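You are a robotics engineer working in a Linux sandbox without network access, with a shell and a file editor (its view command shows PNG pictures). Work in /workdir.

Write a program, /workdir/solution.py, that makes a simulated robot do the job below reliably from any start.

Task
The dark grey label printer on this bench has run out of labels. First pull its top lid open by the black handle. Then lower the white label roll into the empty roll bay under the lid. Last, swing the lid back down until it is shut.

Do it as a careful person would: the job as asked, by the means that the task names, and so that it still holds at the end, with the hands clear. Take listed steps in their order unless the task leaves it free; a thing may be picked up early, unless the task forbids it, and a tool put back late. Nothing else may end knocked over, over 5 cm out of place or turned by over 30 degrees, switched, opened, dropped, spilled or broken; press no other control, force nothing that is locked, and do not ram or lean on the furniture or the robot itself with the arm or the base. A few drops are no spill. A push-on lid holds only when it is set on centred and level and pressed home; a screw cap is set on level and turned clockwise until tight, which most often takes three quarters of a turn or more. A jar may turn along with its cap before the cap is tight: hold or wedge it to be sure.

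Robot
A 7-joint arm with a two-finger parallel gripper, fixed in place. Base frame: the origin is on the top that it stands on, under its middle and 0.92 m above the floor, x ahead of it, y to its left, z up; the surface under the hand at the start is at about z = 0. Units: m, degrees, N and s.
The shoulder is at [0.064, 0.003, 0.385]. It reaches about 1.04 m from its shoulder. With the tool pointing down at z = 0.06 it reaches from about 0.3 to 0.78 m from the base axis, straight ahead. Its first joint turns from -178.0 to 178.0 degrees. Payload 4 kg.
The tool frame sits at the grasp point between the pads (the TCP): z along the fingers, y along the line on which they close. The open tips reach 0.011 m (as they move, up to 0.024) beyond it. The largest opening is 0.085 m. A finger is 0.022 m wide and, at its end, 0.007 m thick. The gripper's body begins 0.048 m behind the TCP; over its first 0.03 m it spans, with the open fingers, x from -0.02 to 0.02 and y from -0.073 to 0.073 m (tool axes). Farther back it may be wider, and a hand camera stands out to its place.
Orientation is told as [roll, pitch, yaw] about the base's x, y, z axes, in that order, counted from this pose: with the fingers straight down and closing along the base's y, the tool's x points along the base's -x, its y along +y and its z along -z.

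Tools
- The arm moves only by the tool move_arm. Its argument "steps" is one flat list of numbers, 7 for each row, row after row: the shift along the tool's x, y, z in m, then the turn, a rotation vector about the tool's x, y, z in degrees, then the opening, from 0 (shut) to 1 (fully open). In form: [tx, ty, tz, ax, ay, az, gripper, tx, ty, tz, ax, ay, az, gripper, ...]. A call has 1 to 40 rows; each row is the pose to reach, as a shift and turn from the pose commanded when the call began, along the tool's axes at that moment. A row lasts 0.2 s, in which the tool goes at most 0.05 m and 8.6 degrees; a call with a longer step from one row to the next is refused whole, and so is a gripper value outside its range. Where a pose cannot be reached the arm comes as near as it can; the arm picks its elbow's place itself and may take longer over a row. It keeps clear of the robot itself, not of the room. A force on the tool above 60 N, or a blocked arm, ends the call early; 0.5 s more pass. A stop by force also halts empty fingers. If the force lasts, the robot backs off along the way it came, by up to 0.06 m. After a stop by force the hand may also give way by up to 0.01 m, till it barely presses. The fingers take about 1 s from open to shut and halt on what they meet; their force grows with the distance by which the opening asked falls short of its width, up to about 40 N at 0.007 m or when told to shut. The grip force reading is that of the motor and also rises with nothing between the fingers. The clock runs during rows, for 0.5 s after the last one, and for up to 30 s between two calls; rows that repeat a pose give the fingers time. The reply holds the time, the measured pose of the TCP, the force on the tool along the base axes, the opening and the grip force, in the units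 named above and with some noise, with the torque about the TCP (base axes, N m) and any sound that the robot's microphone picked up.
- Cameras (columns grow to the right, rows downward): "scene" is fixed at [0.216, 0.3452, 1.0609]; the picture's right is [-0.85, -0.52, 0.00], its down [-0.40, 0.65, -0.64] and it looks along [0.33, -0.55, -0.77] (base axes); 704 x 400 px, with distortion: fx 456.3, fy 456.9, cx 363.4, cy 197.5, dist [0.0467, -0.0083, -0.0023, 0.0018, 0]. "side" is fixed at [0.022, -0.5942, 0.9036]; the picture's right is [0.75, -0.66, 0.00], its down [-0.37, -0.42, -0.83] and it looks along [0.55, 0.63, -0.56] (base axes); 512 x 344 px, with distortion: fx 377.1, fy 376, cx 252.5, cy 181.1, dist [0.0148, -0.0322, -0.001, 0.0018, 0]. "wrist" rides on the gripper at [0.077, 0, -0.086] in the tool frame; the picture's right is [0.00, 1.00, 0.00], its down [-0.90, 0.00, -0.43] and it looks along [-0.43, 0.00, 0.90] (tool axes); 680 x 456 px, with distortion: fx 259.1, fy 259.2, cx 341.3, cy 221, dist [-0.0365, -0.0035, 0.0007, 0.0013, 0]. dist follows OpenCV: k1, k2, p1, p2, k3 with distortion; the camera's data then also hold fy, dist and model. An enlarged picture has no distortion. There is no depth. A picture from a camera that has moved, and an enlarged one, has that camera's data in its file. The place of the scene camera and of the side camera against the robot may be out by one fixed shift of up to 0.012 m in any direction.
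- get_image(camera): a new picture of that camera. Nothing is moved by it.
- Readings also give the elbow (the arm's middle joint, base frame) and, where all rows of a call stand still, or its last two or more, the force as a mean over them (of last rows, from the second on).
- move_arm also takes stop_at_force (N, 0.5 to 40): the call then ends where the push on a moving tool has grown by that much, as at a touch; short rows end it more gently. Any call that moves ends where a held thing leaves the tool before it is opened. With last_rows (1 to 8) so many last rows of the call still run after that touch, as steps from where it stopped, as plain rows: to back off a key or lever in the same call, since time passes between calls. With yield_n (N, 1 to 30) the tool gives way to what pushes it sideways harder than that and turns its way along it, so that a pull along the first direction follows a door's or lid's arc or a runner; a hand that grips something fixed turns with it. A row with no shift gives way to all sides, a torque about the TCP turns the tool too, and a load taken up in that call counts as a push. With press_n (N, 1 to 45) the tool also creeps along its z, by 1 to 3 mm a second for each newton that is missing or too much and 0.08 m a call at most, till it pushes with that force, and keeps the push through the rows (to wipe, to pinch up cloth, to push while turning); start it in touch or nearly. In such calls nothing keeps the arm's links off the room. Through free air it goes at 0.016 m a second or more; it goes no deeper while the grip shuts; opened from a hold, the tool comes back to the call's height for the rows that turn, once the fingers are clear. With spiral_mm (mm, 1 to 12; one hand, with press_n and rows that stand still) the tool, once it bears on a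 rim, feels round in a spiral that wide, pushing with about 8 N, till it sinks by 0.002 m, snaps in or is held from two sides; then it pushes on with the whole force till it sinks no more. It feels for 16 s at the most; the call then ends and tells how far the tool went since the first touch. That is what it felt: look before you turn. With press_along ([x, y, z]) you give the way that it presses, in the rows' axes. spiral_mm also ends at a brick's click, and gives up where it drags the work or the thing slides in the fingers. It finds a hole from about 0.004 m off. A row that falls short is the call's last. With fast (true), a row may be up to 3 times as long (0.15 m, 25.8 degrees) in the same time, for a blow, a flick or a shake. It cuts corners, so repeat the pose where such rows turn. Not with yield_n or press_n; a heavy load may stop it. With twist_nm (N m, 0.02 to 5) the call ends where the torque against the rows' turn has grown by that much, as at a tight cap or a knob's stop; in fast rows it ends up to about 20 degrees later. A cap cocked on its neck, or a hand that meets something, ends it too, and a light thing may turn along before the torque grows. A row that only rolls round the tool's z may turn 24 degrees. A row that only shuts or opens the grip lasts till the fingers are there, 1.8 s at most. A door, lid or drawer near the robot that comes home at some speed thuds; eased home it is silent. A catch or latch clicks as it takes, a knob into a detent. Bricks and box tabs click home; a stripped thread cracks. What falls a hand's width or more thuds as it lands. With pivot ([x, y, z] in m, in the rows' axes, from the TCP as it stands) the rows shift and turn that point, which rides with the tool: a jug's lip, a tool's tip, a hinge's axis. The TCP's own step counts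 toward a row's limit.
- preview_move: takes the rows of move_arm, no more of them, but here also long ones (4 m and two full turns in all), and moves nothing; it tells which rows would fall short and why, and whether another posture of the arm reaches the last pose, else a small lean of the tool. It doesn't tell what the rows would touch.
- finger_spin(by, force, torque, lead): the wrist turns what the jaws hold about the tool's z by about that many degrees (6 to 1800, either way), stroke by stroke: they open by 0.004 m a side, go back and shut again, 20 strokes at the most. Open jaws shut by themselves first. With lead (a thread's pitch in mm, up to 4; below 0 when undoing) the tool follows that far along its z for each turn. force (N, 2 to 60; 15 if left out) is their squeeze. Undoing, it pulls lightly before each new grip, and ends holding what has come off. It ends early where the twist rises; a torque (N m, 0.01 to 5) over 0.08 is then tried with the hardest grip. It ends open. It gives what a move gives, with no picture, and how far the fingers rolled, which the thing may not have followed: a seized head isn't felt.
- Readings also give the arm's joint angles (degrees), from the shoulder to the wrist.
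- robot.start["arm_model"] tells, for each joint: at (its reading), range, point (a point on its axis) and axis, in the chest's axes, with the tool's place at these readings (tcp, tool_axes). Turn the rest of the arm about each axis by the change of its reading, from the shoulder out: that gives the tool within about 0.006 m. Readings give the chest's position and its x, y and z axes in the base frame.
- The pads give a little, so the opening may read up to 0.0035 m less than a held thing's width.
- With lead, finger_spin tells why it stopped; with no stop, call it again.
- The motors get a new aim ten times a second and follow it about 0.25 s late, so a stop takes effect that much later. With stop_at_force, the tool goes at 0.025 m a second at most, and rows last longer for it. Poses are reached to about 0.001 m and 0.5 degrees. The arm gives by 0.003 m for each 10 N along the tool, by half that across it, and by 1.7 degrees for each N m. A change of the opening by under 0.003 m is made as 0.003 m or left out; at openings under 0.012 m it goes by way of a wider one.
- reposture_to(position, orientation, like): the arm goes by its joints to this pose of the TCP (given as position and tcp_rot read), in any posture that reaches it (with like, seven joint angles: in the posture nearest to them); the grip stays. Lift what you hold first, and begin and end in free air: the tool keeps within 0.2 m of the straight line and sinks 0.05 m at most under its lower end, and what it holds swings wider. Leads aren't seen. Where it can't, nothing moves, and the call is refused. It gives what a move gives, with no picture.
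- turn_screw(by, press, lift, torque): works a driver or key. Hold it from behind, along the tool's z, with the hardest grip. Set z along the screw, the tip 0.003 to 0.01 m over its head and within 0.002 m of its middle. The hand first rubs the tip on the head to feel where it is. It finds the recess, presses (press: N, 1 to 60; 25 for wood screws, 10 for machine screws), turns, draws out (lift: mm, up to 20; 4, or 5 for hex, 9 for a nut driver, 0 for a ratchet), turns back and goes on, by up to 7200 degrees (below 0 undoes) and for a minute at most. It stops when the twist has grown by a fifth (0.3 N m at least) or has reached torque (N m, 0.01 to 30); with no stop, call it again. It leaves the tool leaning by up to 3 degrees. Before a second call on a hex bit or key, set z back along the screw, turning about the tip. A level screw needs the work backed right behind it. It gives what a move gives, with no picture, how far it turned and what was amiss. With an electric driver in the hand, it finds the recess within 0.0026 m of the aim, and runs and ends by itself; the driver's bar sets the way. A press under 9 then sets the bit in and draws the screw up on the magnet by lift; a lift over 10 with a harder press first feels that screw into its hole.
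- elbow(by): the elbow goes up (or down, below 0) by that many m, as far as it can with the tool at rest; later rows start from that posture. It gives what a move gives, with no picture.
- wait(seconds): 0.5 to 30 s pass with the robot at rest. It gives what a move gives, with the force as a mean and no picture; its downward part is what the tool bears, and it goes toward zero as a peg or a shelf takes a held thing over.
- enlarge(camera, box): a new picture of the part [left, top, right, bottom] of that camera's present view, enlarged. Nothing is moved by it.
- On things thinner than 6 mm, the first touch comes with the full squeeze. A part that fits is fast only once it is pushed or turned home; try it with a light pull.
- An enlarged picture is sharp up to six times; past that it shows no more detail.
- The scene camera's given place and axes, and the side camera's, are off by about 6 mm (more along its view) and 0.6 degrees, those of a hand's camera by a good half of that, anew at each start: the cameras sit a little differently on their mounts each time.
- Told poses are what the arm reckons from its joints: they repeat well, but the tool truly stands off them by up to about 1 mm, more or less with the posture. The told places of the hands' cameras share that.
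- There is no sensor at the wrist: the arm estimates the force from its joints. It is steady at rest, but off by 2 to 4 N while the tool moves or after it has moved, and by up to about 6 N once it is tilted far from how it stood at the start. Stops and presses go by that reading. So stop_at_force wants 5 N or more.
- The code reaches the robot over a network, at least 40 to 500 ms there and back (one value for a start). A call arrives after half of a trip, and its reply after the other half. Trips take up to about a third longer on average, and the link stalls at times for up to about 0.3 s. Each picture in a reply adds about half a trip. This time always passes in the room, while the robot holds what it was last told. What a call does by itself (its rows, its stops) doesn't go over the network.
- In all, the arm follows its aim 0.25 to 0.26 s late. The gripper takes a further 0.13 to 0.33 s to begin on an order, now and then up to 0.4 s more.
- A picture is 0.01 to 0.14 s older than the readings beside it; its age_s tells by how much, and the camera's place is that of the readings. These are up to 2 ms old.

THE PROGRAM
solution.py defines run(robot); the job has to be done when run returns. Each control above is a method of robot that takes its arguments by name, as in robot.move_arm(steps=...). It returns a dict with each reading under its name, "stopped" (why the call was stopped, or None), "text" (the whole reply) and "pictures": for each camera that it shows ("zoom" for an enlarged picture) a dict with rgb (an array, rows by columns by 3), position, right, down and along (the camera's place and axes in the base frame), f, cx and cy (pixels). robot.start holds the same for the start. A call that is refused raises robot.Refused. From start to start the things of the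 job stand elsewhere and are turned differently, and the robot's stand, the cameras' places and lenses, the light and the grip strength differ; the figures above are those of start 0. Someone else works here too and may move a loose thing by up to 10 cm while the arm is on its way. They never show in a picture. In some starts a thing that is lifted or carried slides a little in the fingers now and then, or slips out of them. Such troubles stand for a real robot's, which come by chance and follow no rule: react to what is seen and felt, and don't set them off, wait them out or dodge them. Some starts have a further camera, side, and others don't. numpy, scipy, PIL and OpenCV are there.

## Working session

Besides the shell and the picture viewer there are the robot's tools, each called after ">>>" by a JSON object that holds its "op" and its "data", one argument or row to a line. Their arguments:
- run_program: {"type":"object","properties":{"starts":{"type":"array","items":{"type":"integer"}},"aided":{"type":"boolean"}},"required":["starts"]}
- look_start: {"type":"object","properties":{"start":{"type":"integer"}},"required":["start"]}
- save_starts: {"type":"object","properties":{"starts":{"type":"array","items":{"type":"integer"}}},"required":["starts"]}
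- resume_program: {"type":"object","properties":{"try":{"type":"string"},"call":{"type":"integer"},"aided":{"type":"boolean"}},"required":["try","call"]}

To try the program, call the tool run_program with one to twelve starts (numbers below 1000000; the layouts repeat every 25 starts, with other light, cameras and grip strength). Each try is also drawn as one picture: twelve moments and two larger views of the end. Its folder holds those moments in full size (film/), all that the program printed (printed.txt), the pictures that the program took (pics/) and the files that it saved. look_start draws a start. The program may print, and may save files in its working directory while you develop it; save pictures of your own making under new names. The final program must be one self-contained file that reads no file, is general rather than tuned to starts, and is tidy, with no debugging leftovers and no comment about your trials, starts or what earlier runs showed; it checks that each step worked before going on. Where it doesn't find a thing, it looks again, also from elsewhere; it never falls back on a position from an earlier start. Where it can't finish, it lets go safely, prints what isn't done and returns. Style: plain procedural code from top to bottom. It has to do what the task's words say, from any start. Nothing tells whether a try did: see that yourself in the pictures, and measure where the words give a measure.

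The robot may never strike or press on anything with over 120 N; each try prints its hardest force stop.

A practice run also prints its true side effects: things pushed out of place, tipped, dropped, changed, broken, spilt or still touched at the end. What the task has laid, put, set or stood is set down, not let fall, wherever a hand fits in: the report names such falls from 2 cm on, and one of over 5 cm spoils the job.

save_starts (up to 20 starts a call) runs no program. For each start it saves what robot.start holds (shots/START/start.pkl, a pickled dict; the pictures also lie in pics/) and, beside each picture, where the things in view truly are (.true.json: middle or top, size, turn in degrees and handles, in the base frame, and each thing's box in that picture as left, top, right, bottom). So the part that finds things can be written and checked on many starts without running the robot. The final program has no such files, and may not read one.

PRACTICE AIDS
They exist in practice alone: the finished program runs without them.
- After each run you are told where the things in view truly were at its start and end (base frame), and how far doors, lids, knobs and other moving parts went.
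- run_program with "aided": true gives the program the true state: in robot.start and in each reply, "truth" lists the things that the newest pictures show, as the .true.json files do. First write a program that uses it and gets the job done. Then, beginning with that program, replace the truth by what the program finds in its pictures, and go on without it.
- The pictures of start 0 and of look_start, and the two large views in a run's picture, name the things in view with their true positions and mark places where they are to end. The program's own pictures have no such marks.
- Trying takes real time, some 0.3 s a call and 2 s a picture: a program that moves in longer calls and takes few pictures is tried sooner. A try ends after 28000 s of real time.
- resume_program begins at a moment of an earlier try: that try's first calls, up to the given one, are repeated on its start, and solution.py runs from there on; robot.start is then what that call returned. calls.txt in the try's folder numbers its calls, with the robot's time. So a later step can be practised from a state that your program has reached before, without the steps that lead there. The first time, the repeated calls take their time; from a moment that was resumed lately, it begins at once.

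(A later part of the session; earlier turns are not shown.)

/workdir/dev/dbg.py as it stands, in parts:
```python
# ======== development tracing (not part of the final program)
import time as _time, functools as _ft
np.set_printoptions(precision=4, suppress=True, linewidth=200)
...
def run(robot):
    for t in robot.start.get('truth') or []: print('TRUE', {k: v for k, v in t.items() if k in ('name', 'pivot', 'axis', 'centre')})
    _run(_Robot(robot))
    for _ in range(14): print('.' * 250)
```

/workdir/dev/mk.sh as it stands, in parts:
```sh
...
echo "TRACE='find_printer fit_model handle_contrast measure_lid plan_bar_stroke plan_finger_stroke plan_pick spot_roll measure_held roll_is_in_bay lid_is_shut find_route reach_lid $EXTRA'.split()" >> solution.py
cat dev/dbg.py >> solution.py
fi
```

```bash
cd /workdir; python3 - <<'E'
s=open('dev/dbg.py').read()
s=s.replace("\n    for _ in range(14): print('.' * 250)","")
s=s.replace("import time as _time","_print = print\ndef print(*a):\n    with open('trace.txt', 'a') as f: _print(*a, file=f)\n    if str(a[0])[:4] in ('Done', 'Stop'): _print(*a)\nimport time as _time")
open('dev/dbg.py','w').write(s)
E
grep -v '^\.\.\.' runs/012_start3/printed.txt | cut -c1-230 | sed -n '14,200p'
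```

```text
# fit_model -> (pose[  0.242    0.1018  -0.0003   0.       0.     -45.3226], pose[-0.0018  0.0004 -0.0028 -0.0356 -0.1462 -0.0602], 0.646)
# handle_contrast -> 0.605
# handle_contrast -> -0.012
# find_printer -> None [1.5s]
#   printer pose[  0.5436   0.4032  -0.0003   0.       0.     135.3303] mount pose[-0.0018 -0.0002 -0.0026 -0.0899 -0.1423 -0.0521]
# plan_bar_stroke -> {'hold': {'lean': -75, 'side': 0, 'tilt': 0}, 'width': '0.021', 'joints': '[27, -9, 0, 132, -19, 30, -58]', 'end': '70', 'tip_over': '15', 'start': '0.000'}
15 move_a t42.2 p[0.4269, 0.2419, 0.4615] r[-0.1, 0.0, -12.5] F[-0.4, -1.0, 2.2] op0.0208/0.0 q[33, 18, -1, 75, 0, 87, 134]
# find_route -> ([27, -9, 0, 132, -19, 30, -58])
16 repost t48.0 p[0.3858, 0.2404, 0.4106] r[1.4, 15.8, -115.3] F[-1.4, -0.9, 1.1] op0.0208/0.0 q[35, 4, 5, 104, -10, 59, 38]
17 repost t53.6 p[0.3419, 0.1996, 0.3618] r[-30.1, 0.0, 135.5] F[-0.6, -1.2, 1.9] op0.0208/0.0 q[26, -10, -1, 132, -19, 30, -57]
18 move_a t54.4 p[0.342, 0.1997, 0.3618] r[-30.1, 0.0, 135.6] F[-0.6, -1.1, 1.9] op0.0208/0.1 q[26, -10, -1, 132, -19, 30, -57]
19 move_a t57.6 p[0.3637, 0.2214, 0.3102] r[-30.1, -0.1, 135.2] F[-1.2, -1.4, 1.5] op0.0208/0.1 q[29, 1, 0, 135, -29, 16, -48]
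# reach_lid -> True
20 move_a t58.8 p[0.3639, 0.2218, 0.3103] r[-30.1, -0.1, 135.1] F[-0.1, 0.0, 2.1] op0.0096/30.7 q[29, 1, 0, 135, -29, 16, -49]
21 move_a t65.7 p[0.5023, 0.3592, 0.5307] r[-4.8, 0.3, 134.6] F[-2.0, -4.8, -0.4] op0.01/30.0 q[38, 37, -2, 31, 1, 107, -85] TRUE lid 69.8
22 move_a t67.3 p[0.5024, 0.3594, 0.531] r[-4.8, 0.3, 134.5] F[-1.4, -0.4, 0.4] op0.0212/0.0 q[38, 37, -2, 31, 1, 107, -85] TRUE lid 69.9
23 move_a t69.4 p[0.4947, 0.3535, 0.5851] r[-20.1, 0.2, 135.5] F[-1.7, -1.5, 0.6] op0.0212/0.1 q[36, 22, -4, 49, -1, 89, -84]
# fit_model -> (pose[  0.5436   0.4032   0.2697  33.0588  80.4661 114.4695], pose[0. 0. 0. 0. 0. 0.], 0.142)
# fit_model -> (pose[  0.5436   0.4032   0.2697  33.0573  80.4626 114.4714], pose[0. 0. 0. 0. 0. 0.], 0.142)
# fit_model -> (pose[  0.5436   0.4032   0.2697  33.5007  81.5418 113.8696], pose[0. 0. 0. 0. 0. 0.], 0.141)
# fit_model -> (pose[  0.5436   0.4032   0.2697  28.4981  69.3654 120.0836], pose[0. 0. 0. 0. 0. 0.], 0.008)
# fit_model -> (pose[  0.5436   0.4032   0.2697  40.1436  97.7107 103.5333], pose[0. 0. 0. 0. 0. 0.], 0.058)
# fit_model -> (pose[  0.5436   0.4032   0.2697  24.4733  59.5688 124.221 ], pose[0. 0. 0. 0. 0. 0.], 0.174)
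# fit_model -> (pose[  0.5436   0.4032   0.2697  42.8324 104.2555  98.569 ], pose[0. 0. 0. 0. 0. 0.], 0.020)
# fit_model -> (pose[  0.5436   0.4032   0.2697  21.1709  51.5306 127.0854], pose[0. 0. 0. 0. 0. 0.], 0.000)
# fit_model -> (pose[  0.5436   0.4032   0.2697  46.0156 112.0035  92.0141], pose[0. 0. 0. 0. 0. 0.], 0.013)
# fit_model -> (pose[  0.5436   0.4032   0.2697  17.473   42.5299 129.7569], pose[0. 0. 0. 0. 0. 0.], 0.006)
# fit_model -> (pose[  0.5436   0.4032   0.2697   0.6967   1.6959 135.3215], pose[0. 0. 0. 0. 0. 0.], 0.228)
# fit_model -> (pose[  0.5436   0.4032   0.2697   9.2629  22.5461 133.7818], pose[0. 0. 0. 0. 0. 0.], 0.009)
# measure_lid -> None [1.6s]
# plan_bar_stroke -> {'hold': {'lean': -75, 'side': 0, 'tilt': 0}, 'width': '0.021', 'joints': '[37, 22, 0, 49, -3, 89, -83]', 'end': '70', 'tip_over': '15', 'start': '69.751'}
# plan_finger_stroke -> {'hold': {'lean': -8, 'side': 0, 'tilt': 0}, 'width': '0.085', 'joints': '[36, 9, 0, 71, -4, 77, -80]', 'end': '92.000', 'tip_over': '15'}
26 move_a t74.9 p[0.4949, 0.3535, 0.585] r[-20.0, 0.1, 135.4] F[-1.3, -1.5, 1.2] op0.0852/0.1 q[36, 22, -4, 49, -1, 89, -84]
# find_route -> ([36, 9, 0, 71, -4, 77, -80])
27 repost t76.7 p[0.4507, 0.3084, 0.5701] r[-23.0, -0.1, 135.5] F[-1.3, -0.5, 1.9] op0.0852/0.0 q[33, 10, -4, 70, -3, 77, -81]
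# fit_model -> (pose[  0.5436   0.4032   0.2697  32.9507  80.2032 114.6146], pose[0. 0. 0. 0. 0. 0.], 0.956)
# measure_lid -> 69.966
30 move_a t79.0 p[0.447, 0.3053, 0.5693] r[-22.9, -0.1, 135.5] F[-1.1, -1.1, 1.8] op0.0852/0.0 q[32, 9, -4, 71, -3, 77, -81]
31 move_a t82.0 p[0.4569, 0.315, 0.511] r[-8.1, -0.1, 135.4] F[-2.0, 1.5, 2.5] op0.0852/0.0 q[38, 21, 0, 62, -1, 89, -82]
# reach_lid -> True
32 move_a t85.6 p[0.5275, 0.3874, 0.5154] r[-8.2, -0.1, 135.3] F[-1.7, -2.5, 3.3] op0.086/0.0 q[39, 40, 1, 29, -2, 103, -84] TRUE lid 90.7
33 move_a t86.5 p[0.5271, 0.387, 0.5155] r[-8.1, -0.1, 135.4] F[-2.3, -2.8, 0.9] op0.0856/0.2 q[39, 40, 1, 29, -2, 103, -84] TRUE lid 90.9
34 move_a t88.5 p[0.5173, 0.3763, 0.5737] r[-22.8, -0.1, 135.4] F[-1.6, -1.1, 1.6] op0.0852/0.1 q[38, 24, 0, 49, -3, 84, -83]
# fit_model -> (pose[  0.5436   0.4032   0.2697  41.919  102.0322 100.3109], pose[0. 0. 0. 0. 0. 0.], 0.707)
# measure_lid -> 90.975
37 move_a t91.5 p[0.5175, 0.3764, 0.5747] r[-22.8, -0.1, 135.4] F[-1.6, -0.6, 1.7] op0.0564/0.0 q[38, 24, 0, 49, -3, 84, -83]
# spot_roll -> [0.688 0.156 0.104]
# find_route -> [[17, 8, 0, 60, 0, 112, -62], [17, 50, 0, 55, 0, 75, -62]]
39 repost t94.6 p[0.394, 0.1038, 0.6103] r[-0.2, 0.0, 135.3] F[-1.0, -1.1, 2.0] op0.0564/0.1 q[21, 8, 5, 60, -1, 112, -61]
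40 repost t96.5 p[0.5545, 0.1536, 0.4629] r[-0.1, 0.0, 135.4] F[-0.4, -0.3, 1.6] op0.0564/0.0 q[17, 29, 0, 58, 0, 94, -62]
41 repost t98.3 p[0.6582, 0.1857, 0.2653] r[0.0, -0.1, 135.5] F[-0.3, 0.8, 2.1] op0.0564/0.0 q[18, 50, 1, 55, -1, 75, -61]
# spot_roll -> [0.678 0.15  0.104]
# fit_model -> (pose[0.685  0.1504 0.1029 0.     0.     0.    ], pose[0. 0. 0. 0. 0. 0.], 0.986)
# plan_pick -> (pose[   0.685     0.1504    0.1029   -0.       -0.     -165.    ], 0, 0, [10, 60, 0, 57, 0, 64, 5])
# find_route -> ([10, 60, 0, 57, 0, 64, 5])
44 repost t104.2 p[0.6936, 0.1162, 0.1475] r[0.0, -0.2, -165.0] F[-0.3, 1.4, -0.2] op0.0564/0.1 q[10, 60, -1, 56, 1, 64, 4]
# spot_roll -> None
# fit_model -> (pose[0.684  0.1501 0.1014 0.     0.     0.    ], pose[0. 0. 0. 0. 0. 0.], 0.806)
47 move_a t106.5 p[0.6934, 0.1154, 0.1317] r[0.0, -0.1, -165.0] F[-0.8, -0.3, 3.2] op0.0564/0.0 q[10, 61, -1, 57, 1, 62, 4]
48 move_a t108.8 p[0.6935, 0.116, 0.0907] r[0.0, -0.2, -165.0] F[-1.3, 0.1, 0.4] op0.0564/0.0 q[10, 64, -1, 58, 1, 58, 4]
49 move_a t110.9 p[0.6936, 0.116, 0.0914] r[0.0, -0.2, -165.2] F[-0.1, -0.3, 0.4] op0.0388/28.8 q[10, 64, -1, 58, 1, 58, 4] TRUE roll ([0.684, 0.15, 0.052], 0)
50 move_a t112.6 p[0.6932, 0.1161, 0.1466] r[0.1, -0.2, -165.1] F[-1.3, -0.6, -4.7] op0.0388/29.1 q[10, 60, -1, 57, 1, 64, 4] TRUE roll ([0.684, 0.15, 0.107], 0)
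# fit_model -> (pose[   0.6832    0.1502    0.1556    0.362    -0.1621 -164.9992], pose[0. 0. 0. 0. 0. 0.], 0.933)
# measure_held -> True
#   held pose[-0.0011 -0.0357 -0.0092 -0.0432  0.3325 -0.    ]
# find_route -> [[12, 15, 0, 75, 0, 90, -82], [37, 22, 0, 80, 0, 78, -82]]
53 repost t117.3 p[0.6098, 0.111, 0.3374] r[0.4, 0.0, 152.9] F[-0.5, 0.1, -5.9] op0.0388/28.7 q[12, 38, 0, 66, 0, 77, -39] TRUE roll ([0.626, 0.142, 0.298], 0)
54 repost t120.3 p[0.473, 0.0926, 0.4817] r[0.1, -0.1, 110.5] F[0.0, 1.1, -5.5] op0.0388/28.7 q[14, 15, 2, 75, -1, 90, -81] TRUE roll ([0.506, 0.105, 0.442], 0)
55 repost t122.4 p[0.4289, 0.286, 0.3996] r[0.0, 0.1, 135.5] F[-0.6, 0.5, -4.0] op0.0388/28.7 q[38, 22, 0, 80, 0, 78, -82] TRUE roll ([0.454, 0.311, 0.36], 0)
# fit_model -> (pose[  0.4534   0.3118   0.4089   0.0563  -0.2614 135.399 ], pose[0. 0. 0. 0. 0. 0.], 0.907)
# measure_held -> True
#   held pose[-0.0012 -0.0359 -0.0092 -0.0274  0.1816  0.    ]
58 move_a t126.4 p[0.4299, 0.286, 0.3607] r[-0.3, -0.3, 135.4] F[0.4, -0.7, -4.7] op0.0388/29.2 q[37, 24, 0, 85, 0, 71, -82] TRUE roll ([0.455, 0.311, 0.321], 0)
59 move_a t134.7 p[0.4291, 0.2856, 0.1814] r[-0.3, -0.1, 135.5] F[-0.8, -0.1, -4.2] op0.0388/29.1 q[38, 37, 0, 100, 0, 42, -82] STOP stopped in row 7: the force on the tool changed by as much as was asked; the commanded pose now l
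60 move_a t136.7 p[0.429, 0.2859, 0.1804] r[-0.1, 0.0, 135.5] F[-0.3, 0.6, 1.1] op0.0536/0.0 q[38, 37, 0, 100, 0, 43, -82] TRUE roll ([0.454, 0.311, 0.142], 0)
61 move_a t138.3 p[0.4295, 0.286, 0.2308] r[-0.2, 0.0, 135.5] F[-0.2, -0.5, 1.2] op0.0536/0.0 q[38, 32, 1, 98, 0, 50, -82]
62 move_a t140.0 p[0.4304, 0.2859, 0.3648] r[0.1, -0.1, 135.4] F[-0.8, 1.5, 0.9] op0.0536/0.0 q[38, 24, 1, 84, 0, 72, -82]
# fit_model -> (pose[  0.4537   0.3113   0.1909   0.       0.     135.3303], pose[0. 0. 0. 0. 0. 0.], 0.757)
# roll_is_in_bay -> True
# plan_bar_stroke -> {'hold': {'lean': -75, 'side': 0, 'tilt': 0}, 'width': '0.021', 'joints': '[38, 22, 0, 49, -3, 89, -83]', 'end': '0', 'tip_over': '15', 'start': '70'}
# plan_finger_stroke -> {'hold': {'lean': -9, 'side': 0, 'tilt': 0}, 'width': '0.085', 'joints': '[37, 22, 0, 50, -3, 85, -83]', 'end': '64', 'tip_over': '15'}
65 move_a t143.2 p[0.4304, 0.2859, 0.3642] r[0.2, -0.1, 135.4] F[-1.0, 1.4, 0.6] op0.0852/0.1 q[38, 24, 1, 84, 0, 72, -82]
# find_route -> [[34, 18, 2, 80, -1, 83, -76], [37, 16, 0, 50, -3, 85, -83], [37, 22, 0, 50, -3, 85, -83]]
66 repost t144.8 p[0.4305, 0.2351, 0.4336] r[0.1, -0.1, 135.3] F[-0.7, -0.3, 1.2] op0.0852/0.2 q[34, 18, 2, 80, -1, 82, -76]
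67 repost t146.9 p[0.4881, 0.3515, 0.6519] r[-30.0, 0.8, 135.3] F[-2.6, -1.7, 1.0] op0.0852/0.0 q[38, 16, 0, 50, -3, 85, -82]
68 repost t148.1 p[0.5074, 0.3667, 0.5918] r[-24.2, 0.1, 135.4] F[0.2, -1.4, 1.2] op0.0852/0.0 q[38, 21, 0, 50, -3, 84, -82]
# fit_model -> (pose[  0.5436   0.4032   0.2697  41.92   102.0347 100.309 ], pose[0. 0. 0. 0. 0. 0.], 0.704)
# measure_lid -> 90.977
71 move_a t150.3 p[0.5115, 0.3703, 0.5915] r[-24.2, 0.1, 135.4] F[-1.0, -0.8, 1.6] op0.0852/0.0 q[38, 22, 1, 49, -3, 84, -82]
72 move_a t153.4 p[0.5213, 0.3804, 0.5338] r[-9.1, -0.1, 135.1] F[-1.1, -0.2, 1.5] op0.0852/0.1 q[39, 38, 2, 29, -2, 104, -84]
# reach_lid -> True
73 move_a t157.7 p[0.4303, 0.2889, 0.5068] r[-9.2, 0.0, 135.2] F[0.2, 0.7, 1.2] op0.0852/0.1 q[38, 15, 1, 72, -2, 85, -82] TRUE lid 63.3
74 move_a t158.5 p[0.4302, 0.2888, 0.5067] r[-9.2, 0.0, 135.2] F[-0.7, -0.4, 1.4] op0.0852/0.1 q[38, 15, 1, 72, -2, 85, -82]
75 move_a t160.7 p[0.4212, 0.279, 0.5655] r[-24.1, 0.0, 135.3] F[-1.4, 0.7, 1.5] op0.0852/0.1 q[36, 3, 1, 79, -5, 74, -79]
# fit_model -> (pose[  0.5436   0.4032   0.2697  30.0167  73.0616 118.3278], pose[0. 0. 0. 0. 0. 0.], 0.955)
# measure_lid -> 63.387
# plan_bar_stroke -> {'hold': {'lean': -65, 'side': 0, 'tilt': 0}, 'width': '0.021', 'joints': '[37, 21, 0, 51, -2, 91, -82]', 'end': '0', 'tip_over': '15', 'start': '63.387'}
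78 move_a t164.1 p[0.4211, 0.2789, 0.5658] r[-24.0, -0.1, 135.3] F[-1.6, 0.6, 1.5] op0.0212/0.0 q[36, 3, 1, 79, -5, 74, -79]
# find_route -> [[37, 15, 0, 51, -2, 91, -82], [37, 21, 0, 51, -2, 91, -82]]
79 repost t166.3 p[0.4605, 0.3236, 0.6335] r[-22.7, 0.7, 135.3] F[-1.2, 0.5, 2.2] op0.0212/0.0 q[38, 15, 1, 51, -3, 91, -82]
80 repost t167.4 p[0.4792, 0.3373, 0.5779] r[-16.5, 0.0, 135.3] F[-1.2, -1.3, 1.0] op0.0212/0.0 q[38, 21, 1, 51, -3, 92, -82]
# fit_model -> (pose[  0.5436   0.4032   0.2697  30.1445  73.3727 118.175 ], pose[0. 0. 0. 0. 0. 0.], 0.159)
# fit_model -> (pose[  0.5436   0.4032   0.2697  30.5052  74.2507 117.7393], pose[0. 0. 0. 0. 0. 0.], 0.221)
# fit_model -> (pose[  0.5436   0.4032   0.2697  31.7898  77.3774 116.1356], pose[0. 0. 0. 0. 0. 0.], 0.313)
# fit_model -> (pose[  0.5436   0.4032   0.2697  22.7121  55.282  125.8062], pose[0. 0. 0. 0. 0. 0.], 0.138)
# fit_model -> (pose[  0.5436   0.4032   0.2697  35.2128  85.7091 111.4472], pose[0. 0. 0. 0. 0. 0.], 0.667)
# measure_lid -> 75.125
83 move_a t170.8 p[0.5073, 0.3654, 0.585] r[-9.3, 0.1, 135.5] F[0.0, -0.8, 2.3] op0.0208/0.0 q[39, 41, 2, 13, -3, 117, -83] {'out of reach, approached as far as the arm can': 'row 2 (row 2: joint 6 at its end (1 is at the shoulder
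84 move_a t171.6 p[0.5067, 0.3666, 0.5849] r[-9.3, 0.1, 135.5] F[-0.5, -0.9, 2.4] op0.0208/0.0 q[39, 41, 2, 13, -3, 117, -84] {'out of reach, approached as far as the arm can': 'row 1 (row 1: joint 6 at its end (1 is at the should
# reach_lid -> False
# plan_bar_stroke -> {'hold': {'lean': -75, 'side': 0, 'tilt': 0}, 'width': '0.021', 'joints': '[38, 22, 0, 49, -3, 89, -83]', 'end': '0', 'tip_over': '15', 'start': '70'}
# plan_finger_stroke -> {'hold': {'lean': -15, 'side': 0, 'tilt': 0}, 'width': '0.085', 'joints': '[37, 17, 0, 56, -2, 92, -82]', 'end': '64', 'tip_over': '0'}
85 move_a t174.0 p[0.5069, 0.3666, 0.5846] r[-9.3, 0.1, 135.5] F[-0.6, -0.8, 2.3] op0.0852/0.0 q[39, 41, 2, 13, -3, 117, -84]
# find_route -> ([37, 17, 0, 56, -2, 92, -82])
86 repost t176.8 p[0.4548, 0.3131, 0.5796] r[-14.9, 0.2, 135.4] F[0.6, -0.6, 1.4] op0.0852/0.1 q[38, 17, 1, 56, -2, 92, -82]
# fit_model -> (pose[  0.5436   0.4032   0.2697  36.5399  88.9393 109.4582], pose[0. 0. 0. 0. 0. 0.], 0.078)
# fit_model -> (pose[  0.5436   0.4032   0.2697  37.0241  90.118  108.7074], pose[0. 0. 0. 0. 0. 0.], 0.069)
# fit_model -> (pose[  0.5436   0.4032   0.2697  33.1309  80.6417 114.3723], pose[0. 0. 0. 0. 0. 0.], 0.333)
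# fit_model -> (pose[  0.5436   0.4032   0.2697  38.3362  93.3116 106.6038], pose[0. 0. 0. 0. 0. 0.], 0.070)
# fit_model -> (pose[  0.5436   0.4032   0.2697  30.0853  73.2286 118.2459], pose[0. 0. 0. 0. 0. 0.], 0.290)
# fit_model -> (pose[  0.5436   0.4032   0.2697  41.5339 101.0948 101.028 ], pose[0. 0. 0. 0. 0. 0.], 0.029)
# fit_model -> (pose[  0.5436   0.4032   0.2697  27.1531  66.0914 121.5481], pose[0. 0. 0. 0. 0. 0.], 0.060)
# fit_model -> (pose[  0.5436   0.4032   0.2697  45.988  111.9363  92.0744], pose[0. 0. 0. 0. 0. 0.], 0.023)
# fit_model -> (pose[  0.5436   0.4032   0.2697  18.7509  45.6404 128.896 ], pose[0. 0. 0. 0. 0. 0.], 0.149)
# fit_model -> (pose[  0.5436   0.4032   0.2697  18.7287  45.5863 128.9116], pose[0. 0. 0. 0. 0. 0.], 0.149)
# fit_model -> (pose[  0.5436   0.4032   0.2697  18.7122  45.5461 128.9231], pose[0. 0. 0. 0. 0. 0.], 0.149)
# fit_model -> (pose[  0.5436   0.4032   0.2697   1.1057   2.6913 135.3083], pose[0. 0. 0. 0. 0. 0.], 0.252)
# measure_lid -> None [1.5s]
89 move_a t180.6 p[0.4585, 0.3176, 0.5808] r[-14.9, 0.2, 135.4] F[0.1, -1.6, 0.9] op0.0852/0.1 q[38, 18, 1, 54, -2, 93, -82]
90 move_a t183.6 p[0.4691, 0.3284, 0.5225] r[-14.9, 0.3, 135.5] F[-2.3, -0.5, 1.1] op0.0852/0.1 q[38, 18, 0, 64, -2, 82, -82]
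# reach_lid -> True [1.6s]
91 move_a t185.9 p[0.4306, 0.2889, 0.5028] r[-14.9, 0.3, 135.4] F[-1.1, -0.2, 3.0] op0.0852/0.1 q[37, 10, 0, 79, -2, 76, -81]
92 move_a t186.8 p[0.4308, 0.289, 0.5026] r[-14.9, 0.3, 135.4] F[-0.9, -0.1, 3.1] op0.0852/0.1 q[37, 10, 0, 79, -2, 76, -81]
93 move_a t189.1 p[0.4218, 0.2792, 0.562] r[-14.9, 0.3, 135.4] F[-2.4, 0.9, -0.2] op0.0852/0.0 q[36, 10, 0, 69, -2, 86, -81]
# fit_model -> (pose[  0.5436   0.4032   0.2697  29.9845  72.9831 118.3662], pose[0. 0. 0. 0. 0. 0.], 0.714)
# measure_lid -> 63.315
# plan_bar_stroke -> {'hold': {'lean': -65, 'side': 0, 'tilt': 0}, 'width': '0.021', 'joints': '[37, 21, 0, 51, -2, 91, -82]', 'end': '0', 'tip_over': '15', 'start': '63.315'}
96 move_a t192.4 p[0.4216, 0.2798, 0.5615] r[-15.0, -0.1, 135.5] F[-2.2, 0.1, -0.8] op0.0212/0.0 q[36, 10, 0, 69, -3, 86, -80]
# find_route -> [[37, 15, 0, 51, -2, 91, -82], [37, 21, 0, 51, -2, 91, -82]]
97 repost t194.2 p[0.4603, 0.3236, 0.6325] r[-22.4, 0.9, 135.3] F[-1.5, -0.8, 1.2] op0.0212/0.2 q[38, 15, 0, 51, -2, 92, -82]
98 repost t195.3 p[0.4789, 0.3376, 0.5777] r[-16.7, -0.2, 135.4] F[-3.5, -1.4, 1.4] op0.0212/0.1 q[38, 21, 0, 51, -3, 91, -82]
# fit_model -> (pose[  0.5436   0.4032   0.2697  30.1603  73.4112 118.156 ], pose[0. 0. 0. 0. 0. 0.], 0.255)
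# fit_model -> (pose[  0.5436   0.4032   0.2697  30.4207  74.0449 117.842 ], pose[0. 0. 0. 0. 0. 0.], 0.243)
# fit_model -> (pose[  0.5436   0.4032   0.2697  31.7983  77.3981 116.1248], pose[0. 0. 0. 0. 0. 0.], 0.363)
# fit_model -> (pose[  0.5436   0.4032   0.2697  22.6909  55.2304 125.8245], pose[0. 0. 0. 0. 0. 0.], 0.156)
# fit_model -> (pose[  0.5436   0.4032   0.2697  35.203   85.6852 111.4616], pose[0. 0. 0. 0. 0. 0.], 0.562)
# measure_lid -> 75.102
101 move_a t198.8 p[0.5072, 0.3668, 0.5841] r[-9.5, 0.1, 135.2] F[-0.5, 0.1, 2.0] op0.0212/0.0 q[39, 40, 2, 13, -2, 117, -84] {'out of reach, approached as far as the arm can': 'row 3 (row 3: joint 6 at its end (1 is at the should
102 move_a t199.7 p[0.5072, 0.3667, 0.584] r[-9.4, 0.1, 135.2] F[-0.5, 0.2, 2.0] op0.0212/0.1 q[39, 40, 2, 13, -2, 117, -84] {'out of reach, approached as far as the arm can': 'row 1 (row 1: joint 6 at its end (1 is at the shoulde
# reach_lid -> False
# plan_bar_stroke -> {'hold': {'lean': -75, 'side': 0, 'tilt': 0}, 'width': '0.021', 'joints': '[38, 22, 0, 49, -3, 89, -83]', 'end': '0', 'tip_over': '15', 'start': '70'}
# plan_finger_stroke -> {'hold': {'lean': -15, 'side': 0, 'tilt': 0}, 'width': '0.085', 'joints': '[37, 17, 0, 56, -2, 92, -82]', 'end': '64', 'tip_over': '0'}
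103 move_a t201.8 p[0.5076, 0.3666, 0.5836] r[-9.1, 0.0, 135.2] F[-0.5, -1.4, 1.3] op0.0852/0.0 q[39, 41, 2, 12, -2, 118, -84]
# find_route -> ([37, 17, 0, 56, -2, 92, -82])
104 repost t204.7 p[0.4549, 0.3131, 0.5793] r[-14.8, 0.2, 135.4] F[-0.7, 0.7, 0.9] op0.0852/0.2 q[37, 17, 0, 56, -2, 92, -82]
# fit_model -> (pose[  0.5436   0.4032   0.2697  36.8804  89.7681 108.9317], pose[0. 0. 0. 0. 0. 0.], 0.069)
# fit_model -> (pose[  0.5436   0.4032   0.2697  36.9476  89.9317 108.827 ], pose[0. 0. 0. 0. 0. 0.], 0.069)
# fit_model -> (pose[  0.5436   0.4032   0.2697  34.3378  83.5793 112.7051], pose[0. 0. 0. 0. 0. 0.], 0.011)
# fit_model -> (pose[  0.5436   0.4032   0.2697  38.2584  93.1221 106.7315], pose[0. 0. 0. 0. 0. 0.], 0.082)
# fit_model -> (pose[  0.5436   0.4032   0.2697  30.1049  73.2764 118.2223], pose[0. 0. 0. 0. 0. 0.], 0.303)
# fit_model -> (pose[  0.5436   0.4032   0.2697  41.5072 101.0299 101.0773], pose[0. 0. 0. 0. 0. 0.], 0.029)
# fit_model -> (pose[  0.5436   0.4032   0.2697  26.6664  64.9068 122.0575], pose[0. 0. 0. 0. 0. 0.], 0.017)
# fit_model -> (pose[  0.5436   0.4032   0.2697  46.2152 112.4894  91.5763], pose[0. 0. 0. 0. 0. 0.], 0.029)
# fit_model -> (pose[  0.5436   0.4032   0.2697  18.8686  45.9269 128.8135], pose[0. 0. 0. 0. 0. 0.], 0.147)
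# fit_model -> (pose[  0.5436   0.4032   0.2697  18.8529  45.8884 128.8246], pose[0. 0. 0. 0. 0. 0.], 0.142)
# fit_model -> (pose[  0.5436   0.4032   0.2697  18.8358  45.8469 128.8366], pose[0. 0. 0. 0. 0. 0.], 0.144)
# fit_model -> (pose[  0.5436   0.4032   0.2697   1.0406   2.5328 135.3108], pose[0. 0. 0. 0. 0. 0.], 0.248)
# measure_lid -> None [1.5s]
107 move_a t208.5 p[0.459, 0.3174, 0.5801] r[-14.7, 0.2, 135.5] F[-1.2, -0.7, 0.4] op0.0852/0.0 q[37, 18, 0, 54, -2, 93, -82]
108 move_a t211.5 p[0.4696, 0.3282, 0.5219] r[-14.7, 0.2, 135.5] F[0.0, -0.1, 1.7] op0.0852/0.1 q[38, 19, 0, 64, -2, 82, -82]
# reach_lid -> True [1.6s]
109 move_a t213.8 p[0.4313, 0.2891, 0.5023] r[-14.8, 0.2, 135.5] F[-1.7, -0.1, 1.9] op0.0852/0.1 q[36, 11, 0, 79, -2, 76, -80]
110 move_a t214.6 p[0.4314, 0.2893, 0.5023] r[-14.7, 0.2, 135.5] F[-1.7, 0.0, 2.0] op0.0852/0.1 q[36, 11, 0, 79, -2, 76, -81]
111 move_a t216.9 p[0.4214, 0.2792, 0.5614] r[-14.8, 0.2, 135.4] F[-1.3, -0.8, 0.7] op0.0852/0.0 q[36, 10, 0, 69, -2, 87, -81]
# fit_model -> (pose[  0.5436   0.4032   0.2697  29.97    72.9479 118.3835], pose[0. 0. 0. 0. 0. 0.], 0.714)
# measure_lid -> 63.283
# plan_bar_stroke -> {'hold': {'lean': -65, 'side': 0, 'tilt': 0}, 'width': '0.021', 'joints': '[37, 21, 0, 51, -2, 91, -82]', 'end': '0', 'tip_over': '15', 'start': '63.283'}
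114 move_a t220.2 p[0.4214, 0.2794, 0.5611] r[-14.7, 0.2, 135.5] F[-1.4, -0.8, 0.5] op0.0212/0.1 q[36, 10, 0, 69, -2, 87, -81]
# find_route -> [[37, 15, 0, 51, -2, 91, -82], [37, 21, 0, 51, -2, 91, -82]]
115 repost t222.0 p[0.4601, 0.3229, 0.6332] r[-22.8, 0.7, 135.3] F[-0.9, -1.1, 1.2] op0.0212/0.0 q[37, 15, 0, 51, -2, 91, -82]
116 repost t223.1 p[0.4782, 0.3365, 0.5776] r[-16.7, 0.0, 135.3] F[-0.6, -1.5, 0.6] op0.0212/0.0 q[37, 21, 0, 51, -2, 91, -82]
# fit_model -> (pose[  0.5436   0.4032   0.2697  30.1473  73.3796 118.1716], pose[0. 0. 0. 0. 0. 0.], 0.226)
# fit_model -> (pose[  0.5436   0.4032   0.2697  30.4868  74.2057 117.7618], pose[0. 0. 0. 0. 0. 0.], 0.240)
# fit_model -> (pose[  0.5436   0.4032   0.2697  31.7968  77.3945 116.1267], pose[0. 0. 0. 0. 0. 0.], 0.323)
# fit_model -> (pose[  0.5436   0.4032   0.2697  22.614   55.0433 125.8906], pose[0. 0. 0. 0. 0. 0.], 0.161)
# fit_model -> (pose[  0.5436   0.4032   0.2697  35.1703  85.6056 111.5093], pose[0. 0. 0. 0. 0. 0.], 0.524)
# measure_lid -> 75.027
```

```bash
cd /workdir; grep -v '^\.\.\.' runs/012_start6/printed.txt | grep -v 'fit_model' | cut -c1-200 | sed -n '1,112p' | awk '{ $3=""; print }' | sed 's/ r\[[^]]*\]//' | cut -c1-170
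```

```text
TRUE {'name':  label printer lid', 'centre': [0.516, -0.233, 0.261], 'axis': [0.71, 0.71, 0.0], 'pivot': [0.615, -0.332, 0.27]}
TRUE {'name':  roll', 'centre': [0.008, -0.814, 0.052]}
# find_route  ([-25, 21, 0, 52, 0, 107, 140])
1 repost  p[0.4077, -0.1039, 0.613] F[-1.0, -1.1, 1.5] op0.0852/0.0 q[13, 10, 37, 58, -3, 113, -59] TRUE lid -0.0 TRUE roll ([0.008, -0.814, 0.052], 0)
2 repost  p[0.4443, -0.1417, 0.5873] F[-0.1, -0.7, -0.9] op0.0852/0.1 q[-6, 16, 20, 55, -2, 110, 41]
3 repost  p[0.4701, -0.1914, 0.56] F[0.7, -0.7, 0.8] op0.0852/0.0 q[-24, 21, 2, 52, -1, 107, 141]
# find_route  ([-27, 13, 0, 81, 0, 86, 52])
6 repost  p[0.4257, -0.1854, 0.4611] F[-0.1, -1.9, -1.1] op0.0852/0.0 q[-27, 13, 0, 81, 0, 86, 52]
# find_route  ([-21, 16, 0, 60, 0, 105, -44])
9 repost  p[0.4502, -0.149, 0.5602] F[-0.6, -1.7, -1.5] op0.0852/0.2 q[-20, 16, 2, 60, 0, 104, -44]
# find_route  ([-20, 20, 0, 71, 0, 88, -136])
12 repost  p[0.4941, -0.1538, 0.4614] F[-2.0, 0.2, 1.1] op0.0852/0.0 q[-18, 20, 2, 71, -1, 89, -135]
# handle_contrast  0.474
# handle_contrast  -0.008
# find_printer  None [1.6s]
# printer  0.6146 -0.3296 -0.0005 0. 0. 45.5691] mount pose[ 0.0032 0.0032 -0.0035 -0.2642 0.1718 0.058 ]
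# plan_bar_stroke  {'hold': {'lean': -70, 'side': 0, 'tilt': -30}, 'width': '0.021', 'joints': '[-80, -1, -25, 135, -62, 41, -23]', 'end': '72', 'tip_over': '15', 'start'
15 move_a  p[0.4941, -0.1538, 0.4614] F[-1.8, 0.1, 1.2] op0.0211/0.0 q[-18, 20, 2, 71, -1, 89, -135]
# find_route  ([-80, -1, -25, 135, -62, 41, -23])
16 repost  p[0.4561, -0.1243, 0.4123] F[1.6, 0.1, 1.8] op0.0211/0.0 q[-48, 10, -9, 103, -32, 65, -78]
17 repost  p[0.3883, -0.1589, 0.3535] F[1.5, 0.3, 1.9] op0.0211/0.2 q[-65, -1, -10, 135, -62, 41, -24]
18 move_a  p[0.3885, -0.1587, 0.3535] F[1.5, 0.4, 1.9] op0.0211/0.1 q[-65, -1, -10, 135, -62, 41, -24]
19 move_a  p[0.4286, -0.1552, 0.3079] F[1.3, -2.5, 0.4] op0.0211/0.1 q[-60, 9, -14, 137, -80, 29, -9]
# reach_lid  True
20 move_a  p[0.4293, -0.1567, 0.3093] F[4.2, -3.5, 2.0] op0.01/24.7 q[-60, 9, -14, 137, -81, 29, -8]
21 move_a  p[0.5721, -0.3014, 0.5296] F[-7.9, -0.7, -3.4] op0.01/24.8 q[-47, 44, -7, 26, -26, 109, -103] TRUE lid 71.4
22 move_a  p[0.5722, -0.3014, 0.5299] F[-1.6, 0.9, -1.4] op0.0208/0.0 q[-47, 44, -6, 26, -26, 109, -103]
23 move_a  p[0.5515, -0.3187, 0.5779] F[1.2, 2.1, 0.2] op0.0208/0.1 q[-52, 31, -8, 42, -27, 95, -90]
# measure_lid  None [1.5s]
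# plan_bar_stroke  {'hold': {'lean': -70, 'side': 0, 'tilt': -30}, 'width': '0.021', 'joints': '[-59, 33, -25, 42, -15, 93, -95]', 'end': '72', 'tip_over': '15', 'start':
# plan_finger_stroke  {'hold': {'lean': -13, 'side': 0, 'tilt': 0}, 'width': '0.085', 'joints': '[-25, 22, 0, 50, 4, 95, -108]', 'end': '92.000', 'tip_over': '0'}
26 move_a  p[0.5516, -0.3188, 0.5782] F[0.9, 2.8, 0.3] op0.0848/0.0 q[-52, 31, -8, 42, -27, 95, -90]
# find_route  [[-52, 25, -8, 42, -27, 95, -90], [-25, 22, 0, 50, 4, 95, -108]]
27 repost  p[0.5369, -0.2995, 0.6349] F[1.4, 0.1, -0.3] op0.0848/0.0 q[-52, 25, -7, 43, -27, 94, -90]
28 repost  p[0.526, -0.2427, 0.5672] F[0.3, -2.8, 0.0] op0.0848/0.1 q[-25, 22, 0, 50, 4, 95, -108]
# measure_lid  71.488
31 move_a  p[0.5216, -0.2384, 0.5657] F[-1.1, -1.3, 0.3] op0.0848/0.0 q[-25, 21, 0, 52, 4, 94, -108]
32 move_a  p[0.5316, -0.2476, 0.5068] F[0.0, -2.5, -0.1] op0.0848/0.1 q[-25, 21, 1, 63, 4, 83, -109]
# reach_lid  True
33 move_a  p[0.5983, -0.3138, 0.5116] F[-3.1, 3.1, 2.6] op0.0859/0.1 q[-28, 37, 2, 36, 2, 94, -104] TRUE lid 89.9
34 move_a  p[0.5984, -0.3139, 0.5115] F[-3.3, 2.7, 2.8] op0.0859/0.1 q[-28, 37, 2, 36, 2, 94, -104]
35 move_a  p[0.5871, -0.3029, 0.5692] F[0.6, -1.0, 0.7] op0.0848/0.0 q[-28, 40, 3, 18, 2, 109, -104] TRUE lid 90.1
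# measure_lid  None [1.3s]
38 move_a  p[0.5874, -0.3026, 0.5691] F[1.6, -0.9, 0.2] op0.0559/0.0 q[-28, 40, 3, 18, 2, 109, -104]
# spot_roll  [ 0.024 -0.804 0.104]
# find_route  [[-28, 25, 3, 18, 2, 109, -104], [-90, 60, 0, 37, 0, 71, -44]]
40 repost  p[0.5264, -0.2716, 0.7208] F[0.6, 0.5, 1.0] op0.0559/0.1 q[-28, 26, 3, 17, 1, 110, -104]
41 repost  p[0.4019, -0.5947, 0.5115] F[0.4, -0.2, -1.1] op0.0559/0.0 q[-58, 43, 5, 27, -2, 90, -73]
42 repost  p[0.0551, -0.7406, 0.2556] F[1.5, 0.6, 1.2] op0.0559/0.0 q[-90, 60, 3, 37, -2, 71, -43]
# spot_roll  [ 0.006 -0.818 0.104]
# plan_pick  (pose[ 0.0084 -0.8128 0.1031 0. 0. -30. ], 180, 12, [-90, 78, 0, 15, 6, 76, 59])
# find_route  ([-90, 78, 0, 15, 6, 76, 59])
45 repost  p[0.0265, -0.7816, 0.1484] F[0.7, 0.3, 0.9] op0.0559/0.0 q[-90, 78, -2, 15, 8, 76, 59]
# spot_roll  [ 0.014 -0.815 0.104]
48 move_a  p[0.0244, -0.7827, 0.1326] F[-0.7, 0.1, 1.5] op0.0559/0.1 q[-90, 79, -2, 16, 8, 74, 59]
49 move_a  p[0.0245, -0.7825, 0.0918] F[-2.4, 0.1, 1.2] op0.0559/0.1 q[-91, 82, -2, 18, 8, 70, 58]
50 move_a  p[0.0252, -0.7818, 0.0925] F[-1.7, 0.0, 2.0] op0.0449/24.0 q[-91, 82, -2, 16, 8, 72, 59] TRUE roll ([0.007, -0.814, 0.053], 1)
51 move_a  p[0.0244, -0.7649, 0.0993] F[-1.2, -0.1, -6.3] op0.04/20.8 q[-91, 81, -2, 16, 8, 75, 59] STOP stopped in row 5: the arm was blocked; the commanded pose is now 
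52 wait  so far': 1} TRUE roll ([0.004, -0.8, 0.06], 6)
# measure_held  True
# held  -0.0009 0.0364 -0.0034 0.7226 -4.4011 179.9447]
# find_route  [[-50, 15, 0, 75, 0, 90, 71], [-25, 23, 0, 78, 1, 77, 71]]
54 repost  p[0.1568, -0.6669, 0.092] F[-8.4, 1.6, -0.5] op0.0415/23.8 q[-80, 76, 0, 31, 6, 80, 62] STOP the arm was blocked; the commanded pose is now the measured one {'
# find_route  [[-50, 15, 0, 75, 0, 90, 71], [-25, 23, 0, 78, 1, 77, 71]]
55 repost  p[0.2999, -0.5422, 0.3251] F[0.9, -0.5, -6.1] op0.0396/25.2 q[-65, 46, -1, 53, 4, 85, 66] {'stops so far': 2} TRUE roll ([0.3, -0.577, 0.284], 1)
56 repost  p[0.3311, -0.3254, 0.4815] F[-1.5, -0.7, -5.8] op0.0396/24.1 q[-51, 15, -1, 75, 0, 90, 70] {'stops so far': 2} TRUE roll ([0.345, -0.358, 0.441], 4)
57 repost  p[0.4977, -0.2143, 0.4026] F[0.7, 0.2, -5.7] op0.0396/24.3 q[-25, 23, 0, 78, 2, 76, 70] {'stops so far': 2} TRUE roll ([0.526, -0.24, 0.364], 5)
58 wait  so far': 2} TRUE roll ([0.525, -0.24, 0.365], 5)
# measure_held  True
# held  -0.0024 0.0341 -0.0091 -6.6553 -1.6906 -179.7609]
60 move_a  p[0.4998, -0.2152, 0.3596] F[-1.3, -0.9, -7.6] op0.0396/24.7 q[-24, 28, 0, 78, 4, 77, 69] {'stops so far': 2} TRUE roll ([0.524, -0.24, 0.319], 0)
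61 move_a  p[0.4996, -0.2148, 0.183] F[-0.4, 1.0, -3.8] op0.0396/24.5 q[-24, 40, 0, 93, 5, 50, 66] STOP stopped in row 7: the force on the tool changed by as much as was 
62 move_a  p[0.5001, -0.2151, 0.1828] F[0.8, 0.3, 0.6] op0.0532/0.1 q[-24, 40, 0, 92, 5, 50, 66] {'stops so far': 2} TRUE roll ([0.525, -0.241, 0.142], 0)
63 move_a  p[0.4998, -0.2152, 0.2327] F[-0.2, -0.9, 0.3] op0.0532/0.0 q[-24, 36, 0, 90, 4, 57, 67] {'stops so far': 2}
64 move_a  p[0.5002, -0.2148, 0.3637] F[0.7, 1.6, 1.4] op0.0532/0.1 q[-24, 28, -1, 77, 4, 77, 68] {'stops so far': 2}
# roll_is_in_bay  True
# plan_bar_stroke  {'hold': {'lean': -70, 'side': 0, 'tilt': -30}, 'width': '0.021', 'joints': '[-58, 33, -25, 41, -15, 93, -95]', 'end': '0', 'tip_over': '15', 'start': 
# plan_finger_stroke  {'hold': {'lean': -13, 'side': 180, 'tilt': 0}, 'width': '0.085', 'joints': '[-25, 21, 0, 53, 9, 79, 71]', 'end': '66', 'tip_over': '15'}
67 move_a  p[0.5002, -0.2148, 0.3638] F[0.6, 1.5, 1.3] op0.0852/0.0 q[-24, 28, -1, 77, 4, 77, 68] {'stops so far': 2}
# find_route  [[-25, 6, 0, 53, 9, 79, 71], [-25, 21, 0, 53, 9, 79, 71]]
68 repost  p[0.5116, -0.2629, 0.7351] F[-0.9, 0.5, 1.5] op0.0852/0.0 q[-24, 6, 1, 53, 9, 79, 71] {'stops so far': 2}
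69 repost  p[0.5771, -0.2934, 0.5883] F[-1.9, -1.4, 2.0] op0.0852/0.1 q[-24, 21, 1, 54, 9, 78, 71] {'stops so far': 2}
# measure_lid  None [1.3s]
72 move_a  p[0.5818, -0.2977, 0.5884] F[-1.1, -0.1, 1.3] op0.0852/0.1 q[-24, 22, 1, 52, 9, 79, 71] {'stops so far': 2}
73 move_a  p[0.5951, -0.3102, 0.5313] F[-0.9, 0.2, 2.6] op0.0852/0.1 q[-28, 38, 0, 31, 4, 99, 75] {'stops so far': 2}
# reach_lid  True [1.5s]
74 move_a  p[0.5056, -0.223, 0.5078] F[0.8, -0.2, -0.2] op0.0852/0.1 q[-25, 16, -1, 70, 5, 81, 69] {'stops so far': 2} TRUE lid 65.1
75 move_a  p[0.5054, -0.2234, 0.5082] F[0.0, 0.2, -0.4] op0.0852/0.1 q[-25, 16, -1, 70, 5, 82, 69] {'stops so far': 2}
76 move_a  p[0.4938, -0.2117, 0.5649] F[-0.8, 0.3, 1.7] op0.0852/0.1 q[-20, 5, -2, 79, 13, 71, 62] {'stops so far': 2}
# measure_lid  65.392
# plan_bar_stroke  {'hold': {'lean': -70, 'side': 0, 'tilt': 0}, 'width': '0.021', 'joints': '[-25, 23, 0, 49, 6, 90, -108]', 'end': '0', 'tip_over': '15', 'start': '65.3
79 move_a  p[0.4942, -0.2118, 0.5652] F[-0.6, -0.3, 1.7] op0.0208/0.0 q[-20, 5, -2, 79, 13, 71, 62] {'stops so far': 2}
# find_route  [[-25, 17, 0, 49, 6, 90, -108], [-25, 23, 0, 49, 6, 90, -108]]
80 repost  p[0.5163, -0.2372, 0.6038] F[-2.1, -0.2, 1.1] op0.0208/0.0 q[-20, 11, 2, 64, 9, 80, -22] {'stops so far': 2}
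81 repost  p[0.5307, -0.2579, 0.6372] F[-0.9, -1.3, 2.6] op0.0208/0.1 q[-23, 17, 4, 49, 5, 90, -107] {'stops so far': 2}
82 repost  p[0.5525, -0.2682, 0.5793] F[-1.2, -1.2, 0.4] op0.0208/0.0 q[-23, 23, 4, 49, 4, 90, -107] {'stops so far': 2}
# measure_lid  74.416
85 move_a  p[0.5798, -0.2958, 0.5874] F[-0.6, -1.5, 0.2] op0.0208/0.0 q[-28, 44, 5, 7, 0, 118, -104] {'out of reach, approached as far as the arm can': 'row 2 (row 2: joi
86 move_a  p[0.5797, -0.2955, 0.5878] F[-0.7, -1.6, 0.1] op0.0208/0.0 q[-27, 44, 5, 7, 0, 118, -104] {'out of reach, approached as far as the arm can': 'row 1 (row 1: joi
# reach_lid  False
# plan_bar_stroke  {'hold': {'lean': -70, 'side': 0, 'tilt': -30}, 'width': '0.021', 'joints': '[-58, 33, -25, 41, -15, 93, -95]', 'end': '0', 'tip_over': '15', 'start': 
# plan_finger_stroke  {'hold': {'lean': -16, 'side': 0, 'tilt': 0}, 'width': '0.085', 'joints': '[-24, 20, 0, 53, 5, 93, -109]', 'end': '66', 'tip_over': '0'}
87 move_a  p[0.5795, -0.296, 0.5876] F[1.5, -1.5, 0.9] op0.0852/0.0 q[-28, 43, 4, 8, 0, 117, -104] {'stops so far': 2}
# find_route  ([-24, 20, 0, 53, 5, 93, -109])
88 repost  p[0.5581, -0.2726, 0.593] F[0.7, -0.4, 1.0] op0.0852/0.0 q[-25, 32, 5, 30, 1, 105, -106] {'stops so far': 2}
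89 repost  p[0.5215, -0.2381, 0.578] F[-0.1, -0.8, -2.5] op0.0852/0.1 q[-24, 20, 0, 53, 5, 93, -109] {'stops so far': 2}
# measure_lid  None [1.6s]
92 move_a  p[0.5252, -0.2427, 0.5793] F[-1.0, 0.0, -2.4] op0.0852/0.0 q[-24, 20, 0, 51, 5, 94, -109] {'stops so far': 2}
93 move_a  p[0.5377, -0.2534, 0.5214] F[-1.6, -0.7, -2.1] op0.0852/0.1 q[-25, 21, 1, 61, 5, 83, -109] {'stops so far': 2}
# reach_lid  True [1.6s]
94 move_a  p[0.5062, -0.2233, 0.5059] F[-0.7, -0.3, 1.5] op0.0852/0.1 q[-23, 15, 0, 73, 5, 78, -112] {'stops so far': 2}
95 move_a  p[0.5062, -0.2236, 0.506] F[-0.5, -0.3, 1.4] op0.0852/0.1 q[-23, 15, 0, 73, 5, 78, -112] {'stops so far': 2}
```

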